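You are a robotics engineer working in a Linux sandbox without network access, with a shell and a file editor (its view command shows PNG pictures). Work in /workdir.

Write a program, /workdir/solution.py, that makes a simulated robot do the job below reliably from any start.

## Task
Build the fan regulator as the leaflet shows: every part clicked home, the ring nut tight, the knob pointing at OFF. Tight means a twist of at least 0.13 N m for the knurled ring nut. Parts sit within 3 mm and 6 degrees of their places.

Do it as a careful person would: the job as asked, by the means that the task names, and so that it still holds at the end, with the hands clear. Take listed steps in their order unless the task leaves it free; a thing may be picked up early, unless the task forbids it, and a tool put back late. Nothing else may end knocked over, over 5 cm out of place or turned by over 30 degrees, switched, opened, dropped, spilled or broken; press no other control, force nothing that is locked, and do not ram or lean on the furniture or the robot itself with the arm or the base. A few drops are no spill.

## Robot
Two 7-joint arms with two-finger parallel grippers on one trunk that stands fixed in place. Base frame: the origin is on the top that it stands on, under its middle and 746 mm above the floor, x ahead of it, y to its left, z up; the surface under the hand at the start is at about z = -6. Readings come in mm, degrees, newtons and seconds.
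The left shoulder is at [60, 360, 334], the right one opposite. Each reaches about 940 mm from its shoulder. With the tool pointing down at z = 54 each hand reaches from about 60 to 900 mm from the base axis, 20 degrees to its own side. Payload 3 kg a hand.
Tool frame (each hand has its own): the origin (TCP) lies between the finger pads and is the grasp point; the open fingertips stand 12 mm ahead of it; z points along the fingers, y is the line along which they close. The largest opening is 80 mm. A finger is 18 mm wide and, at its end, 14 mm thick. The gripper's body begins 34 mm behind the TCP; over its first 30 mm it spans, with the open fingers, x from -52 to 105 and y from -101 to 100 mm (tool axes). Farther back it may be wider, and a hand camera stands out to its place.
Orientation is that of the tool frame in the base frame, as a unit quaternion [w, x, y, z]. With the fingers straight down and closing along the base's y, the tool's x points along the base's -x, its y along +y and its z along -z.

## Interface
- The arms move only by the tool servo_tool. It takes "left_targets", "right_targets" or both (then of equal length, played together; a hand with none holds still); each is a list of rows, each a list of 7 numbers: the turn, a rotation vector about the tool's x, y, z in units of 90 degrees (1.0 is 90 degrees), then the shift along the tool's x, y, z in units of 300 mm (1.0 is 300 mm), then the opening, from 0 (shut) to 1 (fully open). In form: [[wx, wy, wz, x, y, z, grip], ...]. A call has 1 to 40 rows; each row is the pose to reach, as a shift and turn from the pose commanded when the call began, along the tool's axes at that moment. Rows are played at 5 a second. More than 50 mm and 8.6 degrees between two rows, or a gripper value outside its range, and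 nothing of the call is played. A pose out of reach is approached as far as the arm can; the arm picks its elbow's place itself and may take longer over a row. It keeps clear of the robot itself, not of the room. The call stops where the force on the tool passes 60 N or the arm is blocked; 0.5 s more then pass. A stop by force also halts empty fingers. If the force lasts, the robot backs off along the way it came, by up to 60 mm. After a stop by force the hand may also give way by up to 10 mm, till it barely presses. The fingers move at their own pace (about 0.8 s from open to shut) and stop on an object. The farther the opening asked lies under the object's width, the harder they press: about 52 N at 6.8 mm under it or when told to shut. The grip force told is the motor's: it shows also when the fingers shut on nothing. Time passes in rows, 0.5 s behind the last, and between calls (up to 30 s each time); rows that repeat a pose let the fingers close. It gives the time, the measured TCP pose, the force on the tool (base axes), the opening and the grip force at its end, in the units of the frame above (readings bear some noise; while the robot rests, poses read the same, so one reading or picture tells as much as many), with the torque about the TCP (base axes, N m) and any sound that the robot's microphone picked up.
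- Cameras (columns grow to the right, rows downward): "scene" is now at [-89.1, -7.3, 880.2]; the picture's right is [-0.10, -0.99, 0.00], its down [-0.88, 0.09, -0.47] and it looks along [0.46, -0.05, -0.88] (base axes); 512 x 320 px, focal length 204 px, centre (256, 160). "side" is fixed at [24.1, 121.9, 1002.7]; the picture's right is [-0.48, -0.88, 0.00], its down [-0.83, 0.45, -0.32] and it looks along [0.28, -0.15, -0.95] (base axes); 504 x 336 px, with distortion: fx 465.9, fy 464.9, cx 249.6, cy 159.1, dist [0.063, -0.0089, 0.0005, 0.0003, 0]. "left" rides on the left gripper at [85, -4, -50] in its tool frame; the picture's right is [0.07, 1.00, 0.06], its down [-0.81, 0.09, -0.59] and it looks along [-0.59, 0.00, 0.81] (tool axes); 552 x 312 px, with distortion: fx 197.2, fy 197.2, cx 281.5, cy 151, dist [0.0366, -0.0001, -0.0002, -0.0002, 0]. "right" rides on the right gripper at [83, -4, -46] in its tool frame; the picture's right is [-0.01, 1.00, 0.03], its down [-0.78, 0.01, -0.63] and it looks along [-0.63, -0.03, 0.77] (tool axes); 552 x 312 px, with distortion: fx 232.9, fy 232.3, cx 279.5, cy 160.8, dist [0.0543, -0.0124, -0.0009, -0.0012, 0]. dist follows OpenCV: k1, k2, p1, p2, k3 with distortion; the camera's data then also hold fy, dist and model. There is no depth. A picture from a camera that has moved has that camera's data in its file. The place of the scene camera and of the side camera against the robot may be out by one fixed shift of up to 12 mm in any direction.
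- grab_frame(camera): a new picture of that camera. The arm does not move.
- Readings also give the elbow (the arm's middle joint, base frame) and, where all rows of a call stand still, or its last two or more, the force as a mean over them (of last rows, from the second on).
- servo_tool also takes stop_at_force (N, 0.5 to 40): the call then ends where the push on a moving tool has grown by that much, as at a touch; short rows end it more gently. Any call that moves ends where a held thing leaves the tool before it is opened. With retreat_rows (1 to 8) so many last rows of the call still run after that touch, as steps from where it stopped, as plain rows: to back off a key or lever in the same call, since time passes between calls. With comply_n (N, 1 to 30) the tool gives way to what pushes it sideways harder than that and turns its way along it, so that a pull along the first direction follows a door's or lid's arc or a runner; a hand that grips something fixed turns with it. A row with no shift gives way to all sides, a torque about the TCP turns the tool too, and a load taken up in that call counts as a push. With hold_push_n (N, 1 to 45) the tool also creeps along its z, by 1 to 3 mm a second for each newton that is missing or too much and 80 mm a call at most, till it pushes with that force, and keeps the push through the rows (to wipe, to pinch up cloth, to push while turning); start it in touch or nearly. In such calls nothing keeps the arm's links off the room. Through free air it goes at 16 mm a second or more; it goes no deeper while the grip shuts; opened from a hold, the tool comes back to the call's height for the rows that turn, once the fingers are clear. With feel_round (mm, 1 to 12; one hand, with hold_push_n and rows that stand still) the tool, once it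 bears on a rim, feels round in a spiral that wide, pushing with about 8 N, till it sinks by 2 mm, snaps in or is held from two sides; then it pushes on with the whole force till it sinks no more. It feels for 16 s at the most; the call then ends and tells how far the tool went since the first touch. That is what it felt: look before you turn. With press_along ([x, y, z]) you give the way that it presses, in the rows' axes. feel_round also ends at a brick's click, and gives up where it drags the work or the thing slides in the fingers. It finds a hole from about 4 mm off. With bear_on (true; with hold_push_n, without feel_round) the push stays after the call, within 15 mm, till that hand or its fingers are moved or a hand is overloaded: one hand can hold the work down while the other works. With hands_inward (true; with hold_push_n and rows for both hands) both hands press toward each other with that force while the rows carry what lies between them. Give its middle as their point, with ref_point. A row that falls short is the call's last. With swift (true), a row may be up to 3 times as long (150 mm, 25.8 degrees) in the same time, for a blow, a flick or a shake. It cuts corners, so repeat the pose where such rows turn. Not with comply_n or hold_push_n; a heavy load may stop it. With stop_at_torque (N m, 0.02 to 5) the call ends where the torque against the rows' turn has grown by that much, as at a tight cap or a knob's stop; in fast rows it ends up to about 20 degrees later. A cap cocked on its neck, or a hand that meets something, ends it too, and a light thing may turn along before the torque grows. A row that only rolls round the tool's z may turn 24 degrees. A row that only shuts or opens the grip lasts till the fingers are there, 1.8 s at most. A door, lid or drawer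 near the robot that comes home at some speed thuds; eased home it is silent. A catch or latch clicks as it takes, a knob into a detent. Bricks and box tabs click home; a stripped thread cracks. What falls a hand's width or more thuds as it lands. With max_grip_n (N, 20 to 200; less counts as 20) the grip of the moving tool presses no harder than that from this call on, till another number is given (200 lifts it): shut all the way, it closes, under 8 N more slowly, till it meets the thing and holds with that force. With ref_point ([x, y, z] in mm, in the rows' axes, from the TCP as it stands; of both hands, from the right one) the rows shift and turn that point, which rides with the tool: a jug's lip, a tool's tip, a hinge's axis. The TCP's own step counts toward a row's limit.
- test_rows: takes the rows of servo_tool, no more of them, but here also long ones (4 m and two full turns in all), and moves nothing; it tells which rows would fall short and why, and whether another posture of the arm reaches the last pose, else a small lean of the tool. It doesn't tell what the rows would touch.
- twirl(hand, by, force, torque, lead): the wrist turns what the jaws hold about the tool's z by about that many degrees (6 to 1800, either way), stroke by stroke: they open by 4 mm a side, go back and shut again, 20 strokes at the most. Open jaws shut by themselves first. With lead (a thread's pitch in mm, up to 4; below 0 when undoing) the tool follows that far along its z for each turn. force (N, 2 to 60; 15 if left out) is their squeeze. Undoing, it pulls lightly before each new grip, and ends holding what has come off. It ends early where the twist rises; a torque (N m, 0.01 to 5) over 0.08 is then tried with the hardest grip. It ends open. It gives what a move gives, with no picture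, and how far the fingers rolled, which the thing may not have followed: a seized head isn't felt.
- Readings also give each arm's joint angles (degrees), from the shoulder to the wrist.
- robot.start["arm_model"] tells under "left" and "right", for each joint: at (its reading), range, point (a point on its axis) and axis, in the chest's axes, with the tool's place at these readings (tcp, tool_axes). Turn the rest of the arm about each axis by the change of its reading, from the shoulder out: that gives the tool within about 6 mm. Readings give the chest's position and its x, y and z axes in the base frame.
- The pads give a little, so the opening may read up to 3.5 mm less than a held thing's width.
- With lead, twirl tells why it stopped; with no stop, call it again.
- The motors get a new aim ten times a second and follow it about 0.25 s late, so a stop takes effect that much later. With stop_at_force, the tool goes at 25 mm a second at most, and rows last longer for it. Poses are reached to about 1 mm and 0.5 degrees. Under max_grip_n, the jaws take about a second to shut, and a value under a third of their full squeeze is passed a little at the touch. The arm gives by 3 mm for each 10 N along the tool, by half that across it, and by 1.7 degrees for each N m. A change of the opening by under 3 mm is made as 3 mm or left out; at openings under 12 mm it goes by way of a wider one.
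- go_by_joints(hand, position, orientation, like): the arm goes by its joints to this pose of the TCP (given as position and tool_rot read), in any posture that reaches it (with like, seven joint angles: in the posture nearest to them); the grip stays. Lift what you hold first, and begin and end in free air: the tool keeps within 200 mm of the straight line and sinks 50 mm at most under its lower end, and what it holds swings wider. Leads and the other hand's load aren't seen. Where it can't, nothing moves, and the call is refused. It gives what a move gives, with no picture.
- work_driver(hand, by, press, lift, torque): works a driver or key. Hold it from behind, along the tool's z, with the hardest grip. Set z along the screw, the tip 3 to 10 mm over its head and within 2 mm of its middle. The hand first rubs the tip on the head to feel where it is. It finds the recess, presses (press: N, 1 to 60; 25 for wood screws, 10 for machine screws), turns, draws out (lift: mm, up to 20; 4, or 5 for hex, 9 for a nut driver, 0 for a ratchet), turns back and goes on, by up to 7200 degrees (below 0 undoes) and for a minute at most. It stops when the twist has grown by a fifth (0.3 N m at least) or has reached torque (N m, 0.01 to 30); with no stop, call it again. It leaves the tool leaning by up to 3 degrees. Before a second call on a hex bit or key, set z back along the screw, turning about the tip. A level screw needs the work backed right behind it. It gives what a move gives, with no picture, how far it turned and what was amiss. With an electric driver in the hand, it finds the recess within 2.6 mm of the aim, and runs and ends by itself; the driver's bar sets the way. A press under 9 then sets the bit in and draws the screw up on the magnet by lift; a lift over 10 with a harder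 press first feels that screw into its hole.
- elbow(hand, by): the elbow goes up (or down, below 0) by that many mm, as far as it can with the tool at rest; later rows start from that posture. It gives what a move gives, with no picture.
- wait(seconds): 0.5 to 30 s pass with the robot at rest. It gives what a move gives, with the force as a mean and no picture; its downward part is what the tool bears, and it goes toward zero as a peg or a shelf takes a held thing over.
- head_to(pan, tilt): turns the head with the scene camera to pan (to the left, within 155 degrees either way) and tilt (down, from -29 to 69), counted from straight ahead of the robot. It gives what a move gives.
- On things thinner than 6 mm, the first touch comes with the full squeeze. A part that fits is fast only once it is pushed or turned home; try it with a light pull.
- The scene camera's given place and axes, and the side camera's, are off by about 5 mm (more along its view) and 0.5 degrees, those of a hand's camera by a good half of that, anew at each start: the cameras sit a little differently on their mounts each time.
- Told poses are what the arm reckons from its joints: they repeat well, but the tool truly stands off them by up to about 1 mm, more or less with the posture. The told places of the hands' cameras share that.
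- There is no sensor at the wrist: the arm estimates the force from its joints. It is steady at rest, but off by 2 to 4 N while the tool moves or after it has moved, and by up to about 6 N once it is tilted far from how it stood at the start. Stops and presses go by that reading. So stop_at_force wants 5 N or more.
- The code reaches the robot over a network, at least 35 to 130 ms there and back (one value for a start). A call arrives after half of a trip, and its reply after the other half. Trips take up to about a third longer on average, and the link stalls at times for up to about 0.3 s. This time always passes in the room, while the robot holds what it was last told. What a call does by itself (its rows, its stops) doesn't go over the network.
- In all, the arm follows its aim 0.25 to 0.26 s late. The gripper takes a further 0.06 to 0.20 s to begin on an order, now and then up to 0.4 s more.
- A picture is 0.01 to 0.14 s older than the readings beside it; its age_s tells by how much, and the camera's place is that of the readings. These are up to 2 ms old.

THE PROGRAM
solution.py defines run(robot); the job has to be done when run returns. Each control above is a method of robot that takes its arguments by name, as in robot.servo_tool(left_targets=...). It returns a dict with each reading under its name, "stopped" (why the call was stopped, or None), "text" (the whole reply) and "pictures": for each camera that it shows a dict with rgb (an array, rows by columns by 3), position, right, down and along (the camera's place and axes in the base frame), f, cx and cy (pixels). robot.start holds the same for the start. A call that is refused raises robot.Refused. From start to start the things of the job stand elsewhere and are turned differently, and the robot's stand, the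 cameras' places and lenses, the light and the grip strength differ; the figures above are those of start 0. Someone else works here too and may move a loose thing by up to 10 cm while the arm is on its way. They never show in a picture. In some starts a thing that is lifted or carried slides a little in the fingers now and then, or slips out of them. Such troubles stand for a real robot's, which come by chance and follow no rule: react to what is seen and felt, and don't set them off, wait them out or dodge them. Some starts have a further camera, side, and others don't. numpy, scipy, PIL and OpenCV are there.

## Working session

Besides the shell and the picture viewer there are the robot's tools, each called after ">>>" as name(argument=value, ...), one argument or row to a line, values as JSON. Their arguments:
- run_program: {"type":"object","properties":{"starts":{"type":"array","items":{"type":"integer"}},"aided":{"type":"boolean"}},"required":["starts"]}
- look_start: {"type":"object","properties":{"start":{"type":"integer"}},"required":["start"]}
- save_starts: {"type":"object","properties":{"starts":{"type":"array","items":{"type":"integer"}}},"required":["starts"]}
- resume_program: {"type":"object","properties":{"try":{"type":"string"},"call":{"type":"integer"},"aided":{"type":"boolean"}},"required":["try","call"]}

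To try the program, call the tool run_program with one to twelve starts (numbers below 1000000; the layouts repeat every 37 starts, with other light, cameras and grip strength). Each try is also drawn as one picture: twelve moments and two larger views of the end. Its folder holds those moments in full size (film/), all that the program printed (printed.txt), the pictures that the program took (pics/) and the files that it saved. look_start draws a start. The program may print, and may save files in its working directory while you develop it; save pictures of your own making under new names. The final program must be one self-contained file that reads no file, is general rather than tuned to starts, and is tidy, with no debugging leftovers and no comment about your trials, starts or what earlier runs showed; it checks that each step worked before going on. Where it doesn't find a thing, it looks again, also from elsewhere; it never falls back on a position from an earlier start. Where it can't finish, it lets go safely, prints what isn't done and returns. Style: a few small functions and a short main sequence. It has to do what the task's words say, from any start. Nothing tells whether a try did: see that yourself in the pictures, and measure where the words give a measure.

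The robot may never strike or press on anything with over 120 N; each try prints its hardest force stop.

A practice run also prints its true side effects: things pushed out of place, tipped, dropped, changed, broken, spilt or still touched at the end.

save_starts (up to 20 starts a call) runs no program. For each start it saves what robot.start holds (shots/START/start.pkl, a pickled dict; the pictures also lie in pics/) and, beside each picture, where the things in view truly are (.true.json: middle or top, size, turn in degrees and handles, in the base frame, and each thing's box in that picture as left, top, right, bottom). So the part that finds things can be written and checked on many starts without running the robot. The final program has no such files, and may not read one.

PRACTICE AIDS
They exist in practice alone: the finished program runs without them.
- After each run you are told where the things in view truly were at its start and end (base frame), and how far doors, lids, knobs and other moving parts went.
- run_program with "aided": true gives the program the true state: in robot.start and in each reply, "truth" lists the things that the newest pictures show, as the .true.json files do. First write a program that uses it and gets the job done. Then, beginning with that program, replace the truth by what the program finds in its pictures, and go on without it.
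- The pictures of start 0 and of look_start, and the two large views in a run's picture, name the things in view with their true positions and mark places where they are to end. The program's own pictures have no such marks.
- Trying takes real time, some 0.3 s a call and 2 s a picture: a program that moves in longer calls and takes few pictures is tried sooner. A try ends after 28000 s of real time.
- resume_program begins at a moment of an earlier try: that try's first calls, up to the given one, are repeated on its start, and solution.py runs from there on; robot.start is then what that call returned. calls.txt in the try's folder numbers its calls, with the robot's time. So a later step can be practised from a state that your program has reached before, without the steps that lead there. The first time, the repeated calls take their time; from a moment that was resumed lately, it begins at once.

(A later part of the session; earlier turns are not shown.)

>>> run_program(
  starts=[3,7,13,17],
  aided=true,
)

```text
start 3: the program ran to its end; ended at 244 s after 188 calls; force stops 0; side effects: none; picture: runs/006_start3/film.png
truly, at the start (base frame, mm): dial plate middle [369.0, -245.0, 20.0], turned 9.0 degrees; circuit board middle [407.0, 241.0, 21.0], turned -96.0 degrees; rotary switch middle [268.0, 202.0, 19.0], turned -10.0 degrees; large capacitor middle [239.0, 364.0, 6.0], turned 174.0 degrees; medium capacitor middle [505.0, 211.0, 0.0], turned 151.0 degrees; small capacitor middle [350.0, 276.0, 10.0], turned 64.0 degrees; ceramic resistor middle [413.0, -288.0, 11.0], turned 89.0 degrees; terminal block middle [196.0, 24.0, 0.0], turned 25.0 degrees; regulator cover middle [446.0, -89.0, 23.0], turned -77.0 degrees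; knurled ring nut middle [221.0, -271.0, 10.0], turned -21.0 degrees; regulator knob middle [192.0, -123.0, 10.0], turned 117.0 degrees; fan regulator leaflet middle [615.0, 12.0, 127.0], turned -97.0 degrees; regulator base middle [352.0, 38.0, 16.0], turned -96.0 degrees; regulator kit board middle [342.0, 39.0, 7.0], turned -96.0 degrees
truly, at the end (base frame, mm): dial plate middle [369.0, -245.0, 20.0], turned 9.0 degrees; circuit board middle [407.0, 241.0, 21.0], turned -96.0 degrees; rotary switch middle [268.0, 202.0, 19.0], turned -10.0 degrees; large capacitor middle [239.0, 364.0, 6.0], turned 174.0 degrees; medium capacitor middle [505.0, 211.0, 0.0], turned 151.0 degrees; small capacitor middle [350.0, 276.0, 10.0], turned 64.0 degrees; ceramic resistor middle [413.0, -288.0, 11.0], turned 89.0 degrees; terminal block middle [196.0, 24.0, 0.0], turned 25.0 degrees; regulator cover middle [446.0, -89.0, 23.0], turned -77.0 degrees; knurled ring nut middle [221.0, -271.0, 10.0], turned -21.0 degrees; regulator knob middle [192.0, -123.0, 10.0], turned 117.0 degrees
  short right [239.06 206.59  42.56] [102.23  -1.85 -19.91]  fall short: row 20, 21 (row 20: the arm would meet the other arm; short by 32.0 mm and 6.0 degrees; another posture of the arm reaches the last pose)
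right rotary switch 2 [ 35.7  56.8  43.8  89.7 -39.4  66.5  -2.8] 177.9
right small capacitor 3 [ 28.8  63.4  50.4  87.5 -55.9  56.6 -74.3] 190.3
   short right [209.38 365.32  45.89] [102.75  -0.     0.  ] 0 mm and 2.0 degrees; no clear posture reaches the last pose from here; it does with the tool turned by [10.0, 11.0, 0.0] degrees about the base axes)
   short right [209.38 365.32  45.89] [102.75  -0.     0.  ] 0 mm and 2.0 degrees; no clear posture reaches the last pose from here; it does with the tool turned by [10.0, 11.0, 0.0] degrees about the base axes)
   short right [209.38 365.32  45.89] [102.75  -0.     0.  ] 0 mm and 2.0 degrees; no clear posture reaches the last pose from here; it does with the tool turned by [10.0, 11.0, 0.0] degrees about the base axes)
   short right [229.48 370.44  54.36] [24.18 29.12 -7.2 ] : row 14, 15, 16, 17 (row 14: the arm would meet the robot's body; short by 11.0 mm and 7.0 degrees; no clear posture reaches the last pose from here)
   short right [229.48 370.44  54.36] [24.18 29.12 -7.2 ] : row 14, 15, 16, 17 (row 14: the arm would meet the robot's body; short by 11.0 mm and 7.0 degrees; no clear posture reaches the last pose from here)
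   short right [229.48 370.44  54.36] [24.18 29.12 -7.2 ] 6, 17, 18, 19, 20, 21 (row 16: the arm would meet the robot's body; short by 5.0 mm and 3.0 degrees; no clear posture reaches the last pose from here)
right large capacitor 1 [ 55.9  65.6  29.6  64.3 -32.   57.8  66.4] 196.8
right terminal block 3 [-11.9  64.   71.  145.7 -89.4  58.2 -46.3] 208.9
   travel missed right [ 401.48 -260.68   50.89] [ 361.6 -200.6   81.2] [-71.7  51.2  80.3 158.6 -82.2  50.5 -47.6] stopped in row 11 (right hand): the arm was blocked (forearm on something outside); the commanded pose is now the measured one
right ceramic resistor 2 [-74.6  41.7  66.5 151.4 -78.4  38.5 104. ] 220.5
right cover 3 [-32.6  54.4  72.3 137.  -90.   68.1 -39.1] 232.1
   travel missed right [ 400. -360.  430.] [ 416.8 -204.7  239.1] [-84.9  52.7 113.4 152.3 -63.2  70.4  -3.4] stopped in row 14 (right hand): the arm was blocked (forearm on something outside); the commanded pose is now the measured one
   UNWIND right [ 416.7 -204.   380.3] [-86.1  56.6 130.8 140.3 -49.5  88.   -9.5]
152.01223969459534 3.016921605

start 7: the program ran to its end; ended at 233 s after 188 calls; force stops 0; side effects: none; picture: runs/006_start7/film.png
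truly, at the start (base frame, mm): dial plate middle [400.0, -202.0, 20.0], turned 156.0 degrees; circuit board middle [426.0, 257.0, 21.0], turned -88.0 degrees; rotary switch middle [298.0, 304.0, 19.0], turned -173.0 degrees; large capacitor middle [295.0, 362.0, 12.0], turned -15.0 degrees; medium capacitor middle [350.0, 202.0, 11.0], turned -107.0 degrees; small capacitor middle [253.0, 89.0, 10.0], turned 178.0 degrees; ceramic resistor middle [272.0, 27.0, 11.0], turned 8.0 degrees; terminal block middle [335.0, 156.0, 11.0], turned -174.0 degrees; regulator cover middle [455.0, -52.0, 23.0], turned -56.0 degrees; knurled ring nut middle [227.0, -261.0, 6.0], turned -18.0 degrees; regulator knob middle [238.0, -152.0, 15.0], turned -1.0 degrees; fan regulator leaflet middle [610.0, 2.0, 128.0], turned -92.0 degrees; regulator base middle [371.0, 60.0, 16.0], turned -94.0 degrees; regulator kit board middle [362.0, 61.0, 7.0], turned -94.0 degrees
truly, at the end (base frame, mm): dial plate middle [400.0, -202.0, 20.0], turned 156.0 degrees; circuit board middle [426.0, 257.0, 21.0], turned -88.0 degrees; rotary switch middle [298.0, 304.0, 19.0], turned -173.0 degrees; large capacitor middle [295.0, 362.0, 12.0], turned -15.0 degrees; medium capacitor middle [350.0, 202.0, 11.0], turned -107.0 degrees; small capacitor middle [253.0, 89.0, 10.0], turned 178.0 degrees; ceramic resistor middle [272.0, 27.0, 11.0], turned 8.0 degrees; terminal block middle [335.0, 156.0, 11.0], turned -174.0 degrees; regulator cover middle [455.0, -52.0, 23.0], turned -56.0 degrees; knurled ring nut middle [227.0, -261.0, 6.0], turned -18.0 degrees; regulator knob middle [238.0, -152.0, 15.0], turned -1.0 degrees
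left nest 8 [  8.2 -12.9  38.1 156.8  14.3  34.1 -10.4]
left circuit board 3 [-45.   11.   54.7 159.1 -32.9  16.7 -79.7] 82.0
left dial plate 3 [ 39.4  42.3  21.   98.6 -20.9  43.   66.9] 93.2
   short left [ 217.94 -286.61   45.79] [-23.67  -0.     0.  ] 0 mm and 3.0 degrees; no clear posture reaches the last pose from here; it does with the tool turned by [-15.0, 3.0, 0.0] degrees about the base axes)
   short left [ 217.94 -286.61   45.79] [-23.67  -0.     0.  ] 0 mm and 3.0 degrees; no clear posture reaches the last pose from here; it does with the tool turned by [-15.0, 3.0, 0.0] degrees about the base axes)
   short left [ 217.94 -286.61   45.79] [-23.67  -0.     0.  ] 0 mm and 0.0 degrees; no clear posture reaches the last pose from here; it does with the tool turned by [-15.0, 3.0, 0.0] degrees about the base axes)
   short left [ 200.21 -256.52   45.79] [-102.76   -0.      0.  ] 20, 21, 22, 23, 24, 25 (row 6: the arm would meet the robot's body; short by 3.0 mm and 7.0 degrees; another posture of the arm reaches the last pose)
   short left [ 200.21 -256.52   45.79] [-102.76   -0.      0.  ] 20, 21, 22, 23, 24, 25 (row 6: the arm would meet the robot's body; short by 3.0 mm and 7.0 degrees; another posture of the arm reaches the last pose)
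left ring nut 2 [ 33.6  54.1  47.5 103.8 -53.8  47.7 -71.2] 102.9
left knob 3 [ 44.9  32.1  22.2 123.2 -23.8  28.6  69.4] 112.3
right nest 8 [ 10.3   4.6  42.8 140.4  -4.9  36.3   3.5]
right rotary switch 3 [ 35.4  60.6  47.2  86.5 -50.2  56.  -78. ] 166.6
right small capacitor 3 [ 36.3  26.6  25.  134.5 -28.1  23.7  73.3] 176.8
right medium capacitor 3 [ 19.3  53.2  49.1 105.5 -54.3  48.2 -71. ] 186.3
right large capacitor 3 [ 50.4  52.3  24.7  87.9 -34.9  31.3  74.8] 196.5
right terminal block 3 [ 12.9  48.8  51.1 116.1 -56.8  44.2 -67.4] 206.4
right ceramic resistor 3 [ 23.7  22.7  29.7 143.1 -33.9  20.   77.4] 216.0
right cover 3 [  1.2  26.2  39.5 134.1 -66.1  39.3 -48.3] 227.0
149.19000005722046 2.784756382

start 13: the program ran to its end; ended at 219 s after 186 calls; force stops 0; side effects: none; picture: runs/006_start13/film.png
truly, at the start (base frame, mm): dial plate middle [405.0, -231.0, 22.0], turned -6.0 degrees; circuit board middle [342.0, 227.0, 23.0], turned 108.0 degrees; rotary switch middle [387.0, 260.0, 21.0], turned -174.0 degrees; large capacitor middle [192.0, 375.0, 4.0], turned 51.0 degrees; medium capacitor middle [430.0, 24.0, 14.0], turned 9.0 degrees; small capacitor middle [371.0, 150.0, 13.0], turned 50.0 degrees; ceramic resistor middle [173.0, -13.0, 2.0], turned 174.0 degrees; terminal block middle [349.0, -348.0, 3.0], turned 53.0 degrees; regulator cover middle [402.0, -112.0, 25.0], turned 103.0 degrees; knurled ring nut middle [299.0, -366.0, 2.0], turned -80.0 degrees; regulator knob middle [231.0, -196.0, 18.0], turned -1.0 degrees; fan regulator leaflet middle [580.0, 7.0, 131.0], turned -79.0 degrees; yellow link lead middle [301.0, -456.0, 0.0]; regulator base middle [326.0, 23.0, 19.0], turned -83.0 degrees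; regulator kit board middle [317.0, 22.0, 9.0], turned -83.0 degrees; yellow link plug middle [258.0, -509.0, 3.0], turned 114.0 degrees
truly, at the end (base frame, mm): dial plate middle [405.0, -231.0, 22.0], turned -6.0 degrees; circuit board middle [342.0, 227.0, 23.0], turned 108.0 degrees; rotary switch middle [387.0, 260.0, 21.0], turned -174.0 degrees; large capacitor middle [192.0, 375.0, 4.0], turned 51.0 degrees; medium capacitor middle [430.0, 24.0, 14.0], turned 9.0 degrees; small capacitor middle [371.0, 150.0, 13.0], turned 50.0 degrees; ceramic resistor middle [173.0, -13.0, 2.0], turned 174.0 degrees; terminal block middle [349.0, -348.0, 3.0], turned 53.0 degrees; regulator cover middle [402.0, -112.0, 25.0], turned 103.0 degrees; knurled ring nut middle [219.0, -382.0, 2.0], turned -80.0 degrees; regulator knob middle [231.0, -196.0, 18.0], turned -1.0 degrees
one
right nest 7 [  6.4  -8.   50.2 150.7  10.8  34.7  -8. ]
right circuit board 3 [ 18.7  54.6  53.9 100.5 -53.9  54.9 -73.6] 163.0
right rotary switch 3 [ 38.   53.7  29.   84.  -30.6  50.2  69.6] 173.0
right small capacitor 3 [ 10.2  50.7  51.8 113.1 -56.7  46.3 -68.4] 183.7
right medium capacitor 3 [ 14.7  27.1  28.6 128.7 -26.1  29.4  72.7] 194.1
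   short right [208.92 372.39  49.35] [-53.69  14.76  -2.65] hort: row 12, 13, 14 (row 12: the arm would meet the robot's body; short by 23.0 mm and 2.0 degrees; no clear posture reaches the last pose from here)
   short right [208.92 372.39  49.35] [-53.69  14.76  -2.65] hort: row 11, 12, 13 (row 11: the arm would meet the robot's body; short by 20.0 mm and 2.0 degrees; no clear posture reaches the last pose from here)
   short right [208.92 372.39  49.35] [-53.69  14.76  -2.65] ort: row 13, 14, 15, 16 (row 13: the arm would meet the other arm; short by 18.0 mm and 2.0 degrees; no clear posture reaches the last pose from here)
   short right [184.39 383.49  51.11] [24.32 14.76 -2.65] , 17, 18, 19, 20, 21 (row 16: the arm would meet the robot's body; short by 23.0 mm and 6.0 degrees; no clear posture reaches the last pose from here)
   short right [184.39 383.49  51.11] [24.32 14.76 -2.65] , 18, 19, 20, 21, 22 (row 16: the arm would meet the robot's body; short by 23.0 mm and 6.0 degrees; no clear posture reaches the last pose from here)
   short right [184.39 383.49  51.11] [24.32 14.76 -2.65]  19, 20, 21, 22, 23, 24 (row 19: the arm would meet the other arm; short by 25.0 mm and 6.0 degrees; no clear posture reaches the last pose from here)
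   short right [171.1  373.11  47.69] [103.44  -0.     0.  ] 5, 26, 27, 28, 29, 30 (row 25: the arm would meet the robot's body; short by 5.0 mm and 2.0 degrees; no clear posture reaches the last pose from here)
   short right [171.1  373.11  47.69] [103.44  -0.     0.  ] 5, 26, 27, 28, 29, 30 (row 25: the arm would meet the robot's body; short by 5.0 mm and 2.0 degrees; no clear posture reaches the last pose from here)
   short right [171.1  373.11  47.69] [103.44  -0.     0.  ] , 28, 29, 30, 31, 32, 33 (row 27: the arm would meet the other arm; short by 8.0 mm and 3.0 degrees; no clear posture reaches the last pose from here)
right large capacitor 0 [ 14.7  27.1  28.6 128.7 -26.1  29.4  72.7] 194.1
right terminal block 3 [-51.5  13.2  49.9 162.5 -25.7  26.5 -83.3] 205.8
right dial plate 3 [-13.8   5.   31.  160.7  -9.5  15.1  60.8] 215.4
142.65004920959473 2.794873577

start 17: the program ran to its end; ended at 239 s after 188 calls; force stops 0; side effects: none; picture: runs/006_start17/film.png
truly, at the start (base frame, mm): dial plate middle [433.0, -81.0, 18.0], turned 162.0 degrees; circuit board middle [338.0, 369.0, 19.0], turned 98.0 degrees; rotary switch middle [188.0, 133.0, 6.0], turned -21.0 degrees; large capacitor middle [210.0, 449.0, 10.0], turned -34.0 degrees; medium capacitor middle [467.0, 119.0, -2.0], turned 138.0 degrees; small capacitor middle [401.0, 277.0, 9.0], turned -44.0 degrees; ceramic resistor middle [375.0, -218.0, -2.0], turned -177.0 degrees; terminal block middle [235.0, 165.0, 10.0], turned -128.0 degrees; regulator cover middle [403.0, -6.0, 21.0], turned 19.0 degrees; knurled ring nut middle [292.0, -177.0, 4.0], turned -128.0 degrees; regulator knob middle [274.0, -18.0, 13.0], turned 173.0 degrees; fan regulator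 leaflet middle [592.0, 218.0, 126.0], turned -81.0 degrees; yellow link lead middle [377.0, -329.0, -4.0]; regulator base middle [339.0, 168.0, 14.0], turned -80.0 degrees; regulator kit board middle [330.0, 166.0, 5.0], turned -80.0 degrees; yellow link plug middle [342.0, -388.0, -1.0], turned 101.0 degrees
truly, at the end (base frame, mm): dial plate middle [433.0, -81.0, 18.0], turned 162.0 degrees; circuit board middle [338.0, 369.0, 19.0], turned 98.0 degrees; rotary switch middle [188.0, 133.0, 6.0], turned -21.0 degrees; large capacitor middle [210.0, 449.0, 10.0], turned -34.0 degrees; medium capacitor middle [467.0, 119.0, -2.0], turned 138.0 degrees; small capacitor middle [401.0, 277.0, 9.0], turned -44.0 degrees; ceramic resistor middle [375.0, -218.0, -2.0], turned -177.0 degrees; terminal block middle [235.0, 165.0, 10.0], turned -128.0 degrees; regulator cover middle [403.0, -6.0, 21.0], turned 19.0 degrees; knurled ring nut middle [292.0, -177.0, 4.0], turned -128.0 degrees; regulator knob middle [274.0, -18.0, 13.0], turned 173.0 degrees; fan regulator leaflet middle [592.0, 218.0, 126.0], turned -81.0 degrees; yellow link plug middle [342.0, -388.0, -1.0], turned 101.0 degrees; yellow link lead middle [377.0, -329.0, -4.0]; yellow link plug middle [288.0, -351.0, -1.0], turned 113.0 degrees
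l missed left [400. 360. 430.] [401.7 361.3 428.3] [ 33.8 -44.8 -25.5 140.2 -17.4  82.3  17.6] None
   UNWIND left [401.7 361.2 428.3] [ 33.8 -44.8 -25.4 140.2 -17.4  82.3  17.6]
   travel missed right [349.66 160.52  74.62] [353.5 161.7  76.1] [ 33.2  34.9  27.3 115.3 -26.9  35.6 111.6] None
right nest 7 [ 13.5  21.7  49.6 124.4 -24.   43.8  16.5]
right rotary switch 3 [ 18.3  44.5  54.6 130.1 -63.3  39.5 -60.1] 222.5
   short right [181.17 437.2   47.82] [103.14  14.75  -2.74] 5, 6, 7, 8, 9, 10, 11 (row 4: the arm would meet the robot's body; short by 32.0 mm and 2.0 degrees; no clear posture reaches the last pose from here)
   short right [181.17 437.2   47.82] [103.14  14.75  -2.74] 5, 6, 7, 8, 9, 10, 11 (row 4: the arm would meet the robot's body; short by 32.0 mm and 2.0 degrees; no clear posture reaches the last pose from here)
   short right [181.17 437.2   47.82] [103.14  14.75  -2.74] 0, 11, 12, 13, 14, 15 (row 8: the arm would meet the robot's body; short by 28.0 mm and 1.0 degrees; no clear posture reaches the last pose from here)
   short right [199.4  451.9   57.75] [24.24 29.5  -5.47] 3, 14, 15, 16, 17, 18 (row 8: the arm would meet the robot's body; short by 14.0 mm and 4.0 degrees; no clear posture reaches the last pose from here)
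   short right [199.4  451.9   57.75] [24.24 29.5  -5.47] 3, 14, 15, 16, 17, 18 (row 8: the arm would meet the robot's body; short by 14.0 mm and 4.0 degrees; no clear posture reaches the last pose from here)
   short right [199.4  451.9   57.75] [24.24 29.5  -5.47] , 17, 18, 19, 20, 21 (row 13: the arm would meet the robot's body; short by 13.0 mm and 3.0 degrees; no clear posture reaches the last pose from here)
   short right [230.67 437.64  52.95] [-53.43  29.5   -5.47] , 25, 26, 27, 28, 29 (row 15: the arm would meet the robot's body; short by 12.0 mm and 6.0 degrees; no clear posture reaches the last pose from here)
   short right [230.67 437.64  52.95] [-53.43  29.5   -5.47] , 25, 26, 27, 28, 29 (row 15: the arm would meet the robot's body; short by 12.0 mm and 6.0 degrees; no clear posture reaches the last pose from here)
   short right [230.67 437.64  52.95] [-53.43  29.5   -5.47] , 29, 30, 31, 32, 33 (row 18: the arm would meet the robot's body; short by 12.0 mm and 6.0 degrees; no clear posture reaches the last pose from here)
right large capacitor 0 [ 18.3  44.5  54.6 130.1 -63.3  39.5 -60.1] 222.5
right terminal block 3 [ 39.3  35.3  28.3 120.6 -32.   31.4  74.6] 233.9
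151.07770347595215 2.823317348
```

```bash
cd /workdir; ls runs; du -sh runs/*
```

```text
003_start0
004_start0
005_start0
006_start13
006_start17
006_start3
006_start7
30M	runs/003_start0
12M	runs/004_start0
37M	runs/005_start0
43M	runs/006_start13
45M	runs/006_start17
43M	runs/006_start3
48M	runs/006_start7
```

```bash
cd /workdir/dev; wc -l *.py; cat a_core.py b_fit.py
```

```text
  227 a_core.py
  213 b_fit.py
   56 c_kit.py
  111 d_move.py
   15 dbg.py
   31 e1.py
   46 e2.py
   64 e3.py
   38 e4.py
   38 lib0.py
   30 meas.py
   10 mont.py
   22 t1.py
   23 t2.py
   10 tru.py
   33 util.py
  967 total
"""Builds the fan regulator as its leaflet shows.

The hands' cameras find each part by its colour and measure it by fitting its shape to
several pictures. Parts that lie on a side are stood up on the mat, then each is set in its
place and pressed home. Lengths are in mm, angles in degrees, poses are 4 x 4 matrices.
"""
import itertools

import cv2
import numpy as np
from scipy.spatial.transform import Rotation

X, Y, Z = np.eye(3)
log = print  # DEBUG


class Failed(Exception):
    """A step did not work."""


# ---------------------------------------------------------------- geometry

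def shift(*offset):
    pose = np.eye(4)
    pose[:3, 3] = np.hstack(offset)
    return pose


def turn(rotvec):
    pose = np.eye(4)
    pose[:3, :3] = cv2.Rodrigues(np.radians(np.asarray(rotvec, float)))[0]
    return pose


def rotvec_of(pose):
    return Rotation.from_matrix(pose[:3, :3]).as_rotvec(degrees=True)


def placed(pose, position):
    """The pose's orientation at another position."""
    return shift(np.asarray(position) - pose[:3, 3]) @ pose


def apply(pose, points):
    return np.asarray(points) @ pose[:3, :3].T + pose[:3, 3]


inv = np.linalg.inv
norm = np.linalg.norm


def unit(v):
    return v / (norm(v, axis=-1, keepdims=True) + 1e-12)


def wrap(angle, about=0.0):
    return (angle - about + 180.0) % 360.0 - 180.0 + about


def bearing(v):
    return np.degrees(np.arctan2(v[1], v[0]))


def angle_between(a, b):
    return np.degrees(np.arccos(np.clip(unit(a) @ unit(b), -1, 1)))


def swing(a, b):
    """The shortest turn that takes direction a to b, as a rotation vector."""
    return unit(np.cross(a, b)) * angle_between(a, b)


def hand_pose(position, yaw, tilt=0.0):
    """Fingers down, the camera looking along yaw; a positive tilt raises the camera."""
    return shift(position) @ turn(yaw * Z) @ turn((tilt + 180) * Y)


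def line(start, goal, step=40.0):
    """Poses from start to goal, close enough together to be rows."""
    way, spin = goal[:3, 3] - start[:3, 3], rotvec_of(inv(start) @ goal)
    count = int(max(norm(way) / step, norm(spin) / 7.5)) + 1
    return [shift(way * t) @ start @ turn(spin * t) for t in np.linspace(0, 1, count + 1)[1:]]


def through(start, waypoints):
    return [pose for a, b in zip([start] + waypoints, waypoints) for pose in line(a, b)]


# ---------------------------------------------------------------- arms

class View:
    """A picture of a hand's camera, with the tool's pose at that moment."""

    def __init__(self, picture, tool, arm):
        self.tool, self.arm, self.width = tool, arm, arm.width
        self.rgb = np.asarray(picture["rgb"], np.float32)
        self.focal = np.array([picture["f"], picture.get("fy", picture["f"])])
        self.centre = np.array([picture["cx"], picture["cy"]]) - PIXEL_ORIGIN
        self.dist = np.asarray(picture.get("dist", np.zeros(5)), float)

    @property
    def camera(self):
        return self.tool @ self.arm.mount

    def project(self, points):
        local = apply(inv(self.camera), points)
        depth = np.maximum(local[..., 2], 1.0)
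        x, y = np.clip(local[..., 0] / depth, -2, 2), np.clip(local[..., 1] / depth, -1.2, 1.2)
        k1, k2, p1, p2, k3 = self.dist
        r2 = x * x + y * y
        radial = 1 + r2 * (k1 + r2 * (k2 + r2 * k3))
        bent = [x * radial + 2 * p1 * x * y + p2 * (r2 + 2 * x * x),
                y * radial + 2 * p2 * x * y + p1 * (r2 + 2 * y * y)]
        return np.stack(bent, -1) * self.focal + self.centre

    def rays(self, pixels):
        flat = (np.asarray(pixels, float).reshape(-1, 1, 2) - self.centre) / self.focal
        flat = cv2.undistortPoints(flat, np.eye(3), self.dist)[:, 0]
        return unit(np.c_[flat, np.ones(len(flat))]) @ self.camera[:3, :3].T

    def on_plane(self, pixels, height):
        rays, eye = self.rays(pixels), self.camera[:3, 3]
        return eye + rays * ((height - eye[2]) / np.minimum(rays[:, 2:], -1e-3))


PIXEL_ORIGIN = 0.5


def camera_pose(picture):
    pose = shift(picture["position"])
    pose[:3, :3] = np.array([picture["right"], picture["down"], picture["along"]]).T
    return pose


class Arm:
    def __init__(self, robot, side):
        self.robot, self.side = robot, side
        self.sign = 1 if side == "left" else -1
        self.shoulder = np.add(robot.start["arm_model"][side]["point"][0], robot.start["chest position"])
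        self.opening, self.load = 80.0, None
        self.note(robot.start)
        self.mount = self.told_mount = inv(self.pose) @ camera_pose(robot.start["pictures"][side])

    def note(self, reply):
        w, x, y, z = reply[self.side + "_tool_rot"]
        self.pose = shift(reply[self.side + "_position"])
        self.pose[:3, :3] = Rotation.from_quat([x, y, z, w]).as_matrix()
        self.width = reply[self.side + "_width"]
        self.force = np.array(reply[self.side + "_contact_force"])
        self.joints = np.array(reply[self.side + "_joint angles"])
        self.reply = reply
        return reply

    @property
    def position(self):
        return self.pose[:3, 3]

    def look(self):
        picture = self.robot.grab_frame(camera=self.side)["pictures"][self.side]
        return View(picture, camera_pose(picture) @ inv(self.told_mount), self)

    def rows(self, poses):
        rows, spin = [], np.zeros(3)
        for step in inv(self.pose) @ np.array(poses):
            short = rotvec_of(step)
            spin = min(short, short - 360 * unit(short), key=lambda option: norm(option - spin))
            rows.append(np.r_[spin / 90, step[:3, 3] / 300, self.opening / 80].tolist())
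        return {self.side + "_targets": rows}

    def play(self, poses, **options):
        """Runs through the poses; tells whether something stopped the arm."""
        for first in range(0, len(poses), 38):
            batch = line(self.pose, poses[first]) + poses[first + 1:first + 38]
            if len(batch) > 40 or self.note(self.robot.servo_tool(**self.rows(batch), **options))["stopped"]:
                return True
        return False

    def is_at(self, pose, mm=2.5, degrees=1.5):
        error = inv(self.pose) @ pose
        return norm(error[:3, 3]) < mm and norm(rotvec_of(error)) < degrees

    def move(self, goal, step=40.0, **options):
        return self.play(line(self.pose, goal, step), **options)

    def set_opening(self, opening, **options):
        self.opening = float(np.clip(opening, 0, 80))
        self.play([self.pose], **options)

    def can_follow(self, poses):
        poses = poses[::-(len(poses) // 40 + 1)][::-1]
        try:
            reply = self.robot.test_rows(**self.rows(poses))
        except self.robot.Refused:
            return False
        if "fall short" in reply["text"]: log("   short", self.side, poses[-1][:3, 3], self.polar(poses[-1])[3:], reply["text"][-150:])  # DEBUG
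        return "fall short" not in reply["text"]

    def stretch(self, pose):
        """How far the wrist is from the shoulder."""
        flange = apply(pose, -207 * Z) - self.shoulder
        return norm(flange - 88 * unit(flange - (flange @ pose[:3, 2]) * pose[:3, 2]))

    def polar(self, pose):
        """Radius, bearing, height, yaw against the bearing and lean of a pose, seen from the shoulder."""
        out = pose[:3, 3] - self.shoulder
        lean = swing(-Z, pose[:3, 2])
        yaw = bearing(-(turn(-lean) @ pose)[:3, 0]) - bearing(out)
        return np.r_[norm(out[:2]), bearing(out), pose[2, 3], wrap(yaw, -45 * self.sign), lean[:2]]

    def strain(self, pose):
        """Zero for an easy pose, one or more at the arm's limits."""
        stretch, roll = self.stretch(pose), abs(self.polar(pose)[3] + 45 * self.sign)
        return max((290 - stretch) / 70, (stretch - 640) / 70, 0) ** 2 + max((roll - 100) / 55, 0) ** 2

    def sweep(self, start, goal):
        """Poses from start to goal that turn the wrist the way it can turn and stay off the arm's foot."""
        a, b = self.polar(start), self.polar(goal)
        count = int(max(norm(goal[:3, 3] - start[:3, 3]) / 38,
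                        (abs(b[1] + b[3] - a[1] - a[3]) + norm(b[4:] - a[4:])) / 7)) + 1
        poses = []
        for t in np.linspace(0, 1, count + 1)[1:]:
            radius, heading, _, yaw, *lean = a + (b - a) * t
            out = start[:3, 3] * (1 - t) + goal[:3, 3] * t - self.shoulder
            out[:2] *= max(1, min(radius, 340) / norm(out[:2]))
            poses.append(shift(self.shoulder + out) @ turn([*lean, 0]) @ hand_pose([0, 0, 0], heading + yaw))
        return poses


# ---------------------------------------------------------------- shapes

def outline(width, depth, radius=0.0, x=0.0, y=0.0):
    """The corners of a rectangle with rounded corners, anticlockwise."""
    steps = np.linspace(0, 90, 7 if radius > 5 else 4) if radius else np.zeros(1)
    steps = steps[:-1] if 2 * radius == width else steps
    corners = []
    for quarter, signs in enumerate([(1, 1), (-1, 1), (-1, -1), (1, -1)]):
        arc = np.radians(90 * quarter + steps)
        middle = np.multiply(signs, [width / 2 - radius, depth / 2 - radius]) + [x, y]
        corners.append(middle + radius * np.c_[np.cos(arc), np.sin(arc)])
    return np.vstack(corners)


def circle(diameter, x=0.0, y=0.0):
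    return outline(diameter, diameter, diameter / 2, x, y)


def side_normals(corners):
    sides = np.roll(corners, -1, 0) - corners
    return unit(np.c_[sides[:, 1], -sides[:, 0], np.zeros(len(sides))])


def rim_edges(corners, height, facing, spacing, flat=False):
    """Edge samples round an outline: point, direction, both faces' normals, whether it is sharp."""
    ends = np.roll(corners, -1, 0)
    run = np.r_[0, np.cumsum(norm(ends - corners, axis=1))]
    count = max(int(run[-1] / spacing), 8)
    normals = side_normals(corners)
    for along in (np.arange(count) + 0.5) * run[-1] / count:
        i = np.searchsorted(run, along) - 1
        direction = unit(np.r_[ends[i] - corners[i], 0])
        if len(corners) > 4 or min(along - run[i], run[i + 1] - along) > 0.8:
            point = np.r_[corners[i], height] + direction * (along - run[i])
            yield np.r_[point, direction, facing * Z, facing * Z if flat else normals[i], 1]


def upright_edges(corners, bottom, top, spacing):
    normals = side_normals(corners)
    count = int((top - bottom) / spacing)
    for i, k in itertools.product(range(len(corners)), range(count)):
        height = bottom + (top - bottom) * (k + 0.5) / count
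        yield np.r_[corners[i], height, Z, normals[i - 1], normals[i], len(corners) == 4]


class Shape:
    """Upright convex prisms (outline, bottom, top) and marks (outline, height) on top faces."""

    def __init__(self, solids, marks=(), spacing=1.5):
        edges, self.hulls, self.corners = [], [], []
        for corners, bottom, top in solids:
            edges += [*rim_edges(corners, top, 1, spacing), *rim_edges(corners, bottom, -1, spacing),
                      *upright_edges(corners, bottom, top, spacing)]
            normals = side_normals(corners)
            offsets = np.r_[np.sum(normals[:, :2] * corners, 1), top, -bottom]
            self.hulls.append((np.vstack([normals, Z, -Z]), offsets))
            self.corners.append(np.vstack([np.c_[corners, np.full(len(corners), h)] for h in (bottom, top)]))
        for corners, height in marks:
            edges += rim_edges(corners, height, 1, spacing, flat=True)
        self.edges = np.array(edges)
        self.low, self.high = np.vstack(self.corners).min(0), np.vstack(self.corners).max(0)

    def distance(self, points):
        """Roughly how far each point is outside the shape."""
        return np.min([(points @ normals.T - offsets).max(-1) for normals, offsets in self.hulls], 0)

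    def hides(self, eye, points, margin=-0.1):
        """Which points the shape, grown by the margin, hides from the eye."""
        hidden = np.zeros(len(points), bool)
        for normals, offsets in self.hulls:
            rate = (points - eye) @ normals.T + 1e-9
            reach = (offsets + margin - normals @ eye) / rate
            hidden |= np.where(rate < 0, reach, 0).max(1) < np.where(rate > 0, reach, 1).min(1)
        return hidden

    def seen_edges(self, eye):
        """The edge samples that show from the eye, and which of them lie on the silhouette."""
        points, sight = self.edges[:, :3], unit(eye - self.edges[:, :3])
        first, second = (np.sum(sight * self.edges[:, k:k + 3], 1) for k in (6, 9))
        outer = (first > 0) != (second > 0)
        seen = outer | (np.minimum(first, second) > 0.2) & (self.edges[:, 12] > 0)
        seen[seen] = ~self.hides(eye, points[seen])
        return self.edges[seen], outer[seen]


class Thing:
    """A shape at a pose and a scale."""

    def __init__(self, shape, pose, scale=1.0):
        self.shape, self.pose, self.scale = shape, pose, scale

    def at(self, pose):
        return Thing(self.shape, pose, self.scale)

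    @property
    def position(self):
        return self.pose[:3, 3]

    def outer(self, points):
        return apply(self.pose, np.multiply(points, self.scale))

    def inner(self, points):
        return apply(inv(self.pose), points) / self.scale

    def frame(self, *offset):
        """The pose at a point of the shape."""
        return placed(self.pose, self.outer(np.hstack(offset)))

    def corners(self):
        return self.outer(np.vstack(self.shape.corners))

    def distance(self, points):
        return self.shape.distance(self.inner(points)) * self.scale

    def hides(self, eye, points, margin=1.0):
        return self.shape.hides(self.inner(eye), self.inner(points), margin)


FINGER = Shape([(outline(18, 14, y=7), -6, 12), (outline(20, 13, y=14), -16, -6),
                (outline(21, 18, y=18), -36, -16)], spacing=3)


def fingers(tool, width):
    return [Thing(FINGER, tool @ turn(flip * Z) @ shift(width / 2 * Y)) for flip in (0, 180)]


# ---------------------------------------------------------------- fitting shapes to pictures

def sample(image, pixels):
    flat = np.asarray(pixels, np.float32).reshape(-1, pixels.shape[-2], 2)
    values = cv2.remap(image, flat, None, cv2.INTER_LINEAR, borderMode=cv2.BORDER_REPLICATE)
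    return values.reshape(pixels.shape[:-1] + image.shape[2:])


def in_sight(view, points, others=()):
    """Which points are in the picture and not behind the fingers or other things."""
    pixels = view.project(points)
    seen = np.all((pixels > 4) & (pixels < np.array(view.rgb.shape[1::-1]) - 5), 1)
    for thing in [*fingers(view.tool, view.width), *others]:
        seen[seen] = ~thing.hides(view.camera[:3, 3], points[seen])
    return seen


def edge_normals(view, thing, edges):
    """Where the edge samples fall in the picture, and the directions across them there."""
    pixels = view.project(thing.outer(edges[:, :3]))
    along = unit(view.project(thing.outer(edges[:, :3] + 0.5 * edges[:, 3:6])) - pixels)
    return pixels, along[:, ::-1] * [1, -1]


def match_edges(view, thing, reach, others):
    """For each edge sample in sight: its point, the picture's edge within reach of it, its normal and contrast."""
    edges, _ = thing.shape.seen_edges(thing.inner(view.camera[:3, 3]))
    edges = edges[in_sight(view, thing.outer(edges[:, :3]), others)]
    pixels, normals = edge_normals(view, thing, edges)
    if not len(edges):
        return edges[:, :3], pixels, normals, np.zeros(0)
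    offsets = np.arange(-reach - 1.25, reach + 1.26, 0.25)
    lines = pixels[:, None] + offsets[:, None] * normals[:, None]
    beside = (normals[:, ::-1] * [1, -1])[:, None]
    profile = sum(sample(view.rgb, lines + k * beside) for k in (-1, 0, 1)) / 3
    step = profile[:, 6:] - profile[:, :-6]
    contrast = norm(step - 0.5 * step.mean(2, keepdims=True), axis=2)
    contrast, offsets = cv2.GaussianBlur(contrast, (5, 1), 1.2), offsets[3:-3]
    before, middle, after = contrast[:, :-2], contrast[:, 1:-1], contrast[:, 2:]
    peaks = np.where((middle >= before) & (middle > after), middle, 0)
    best = np.arange(len(edges)), np.argmax(peaks * np.exp(-(offsets[1:-1] / reach) ** 2), 1)
    fine = (after[best] - before[best]) / np.maximum(2 * middle[best] - before[best] - after[best], 1e-3)
    offset = offsets[1:-1][best[1]] + 0.125 * np.clip(fine, -1, 1)
    return edges[:, :3], pixels + offset[:, None] * normals, normals, peaks[best]


def nudged(pose, change):
    """The pose shifted and turned about its own origin, both along the outer axes."""
    return placed(turn(change[3:6]) @ pose, pose[:3, 3] + change[:3])


def fit(thing, views, slack, reaches=(4, 3, 2, 1.5, 1.5), others=()):
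    """Moves a thing onto its edges in the views; gives it and the share of its edges that were found.

    The slack tells how far each of these may be off: position (3), turn (3), and optionally
    scale (1) and the camera's position (3) and turn (3) on the hand, which is then corrected.
    """
    slack = np.r_[slack, np.zeros(13 - len(slack))]
    arm, mount, state = views[0].arm, views[0].arm.mount, np.zeros(13)

    def changed(state):
        change = state * slack
        arm.mount = nudged(mount, change[7:])
        return Thing(thing.shape, nudged(thing.pose, change), thing.scale + change[6])

    def misses(state):
        moved = changed(state)
        return np.concatenate([np.sum((view.project(moved.outer(points)) - found) * normals, 1)
                               for view, (points, found, normals, _) in zip(views, matches)])

    for reach in reaches:
        moved = changed(state)
        matches = [match_edges(view, moved, reach, others) for view in views]
        trust = np.clip(np.concatenate([match[3] for match in matches]) / 12, 0, 1) ** 2
        miss = misses(state)
        slopes = np.stack([(misses(state + 0.01 * axis) - miss) / 0.01 if free else 0 * miss
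                           for axis, free in zip(np.eye(13), slack)], 1)
        step = np.zeros(13)
        for _ in range(6):
            weighted = slopes.T * trust / (1 + ((miss + slopes @ step) / (0.3 * reach)) ** 2)
            step = -np.linalg.solve(weighted @ slopes + np.eye(13), weighted @ miss + state)
        state = state + step
    found = np.sqrt(trust) * np.exp(-(misses(state) / 0.8) ** 2)
    fit.debug = misses(state), trust, matches  # DEBUG
    return changed(state), found.sum() / max(len(found), 20)
```

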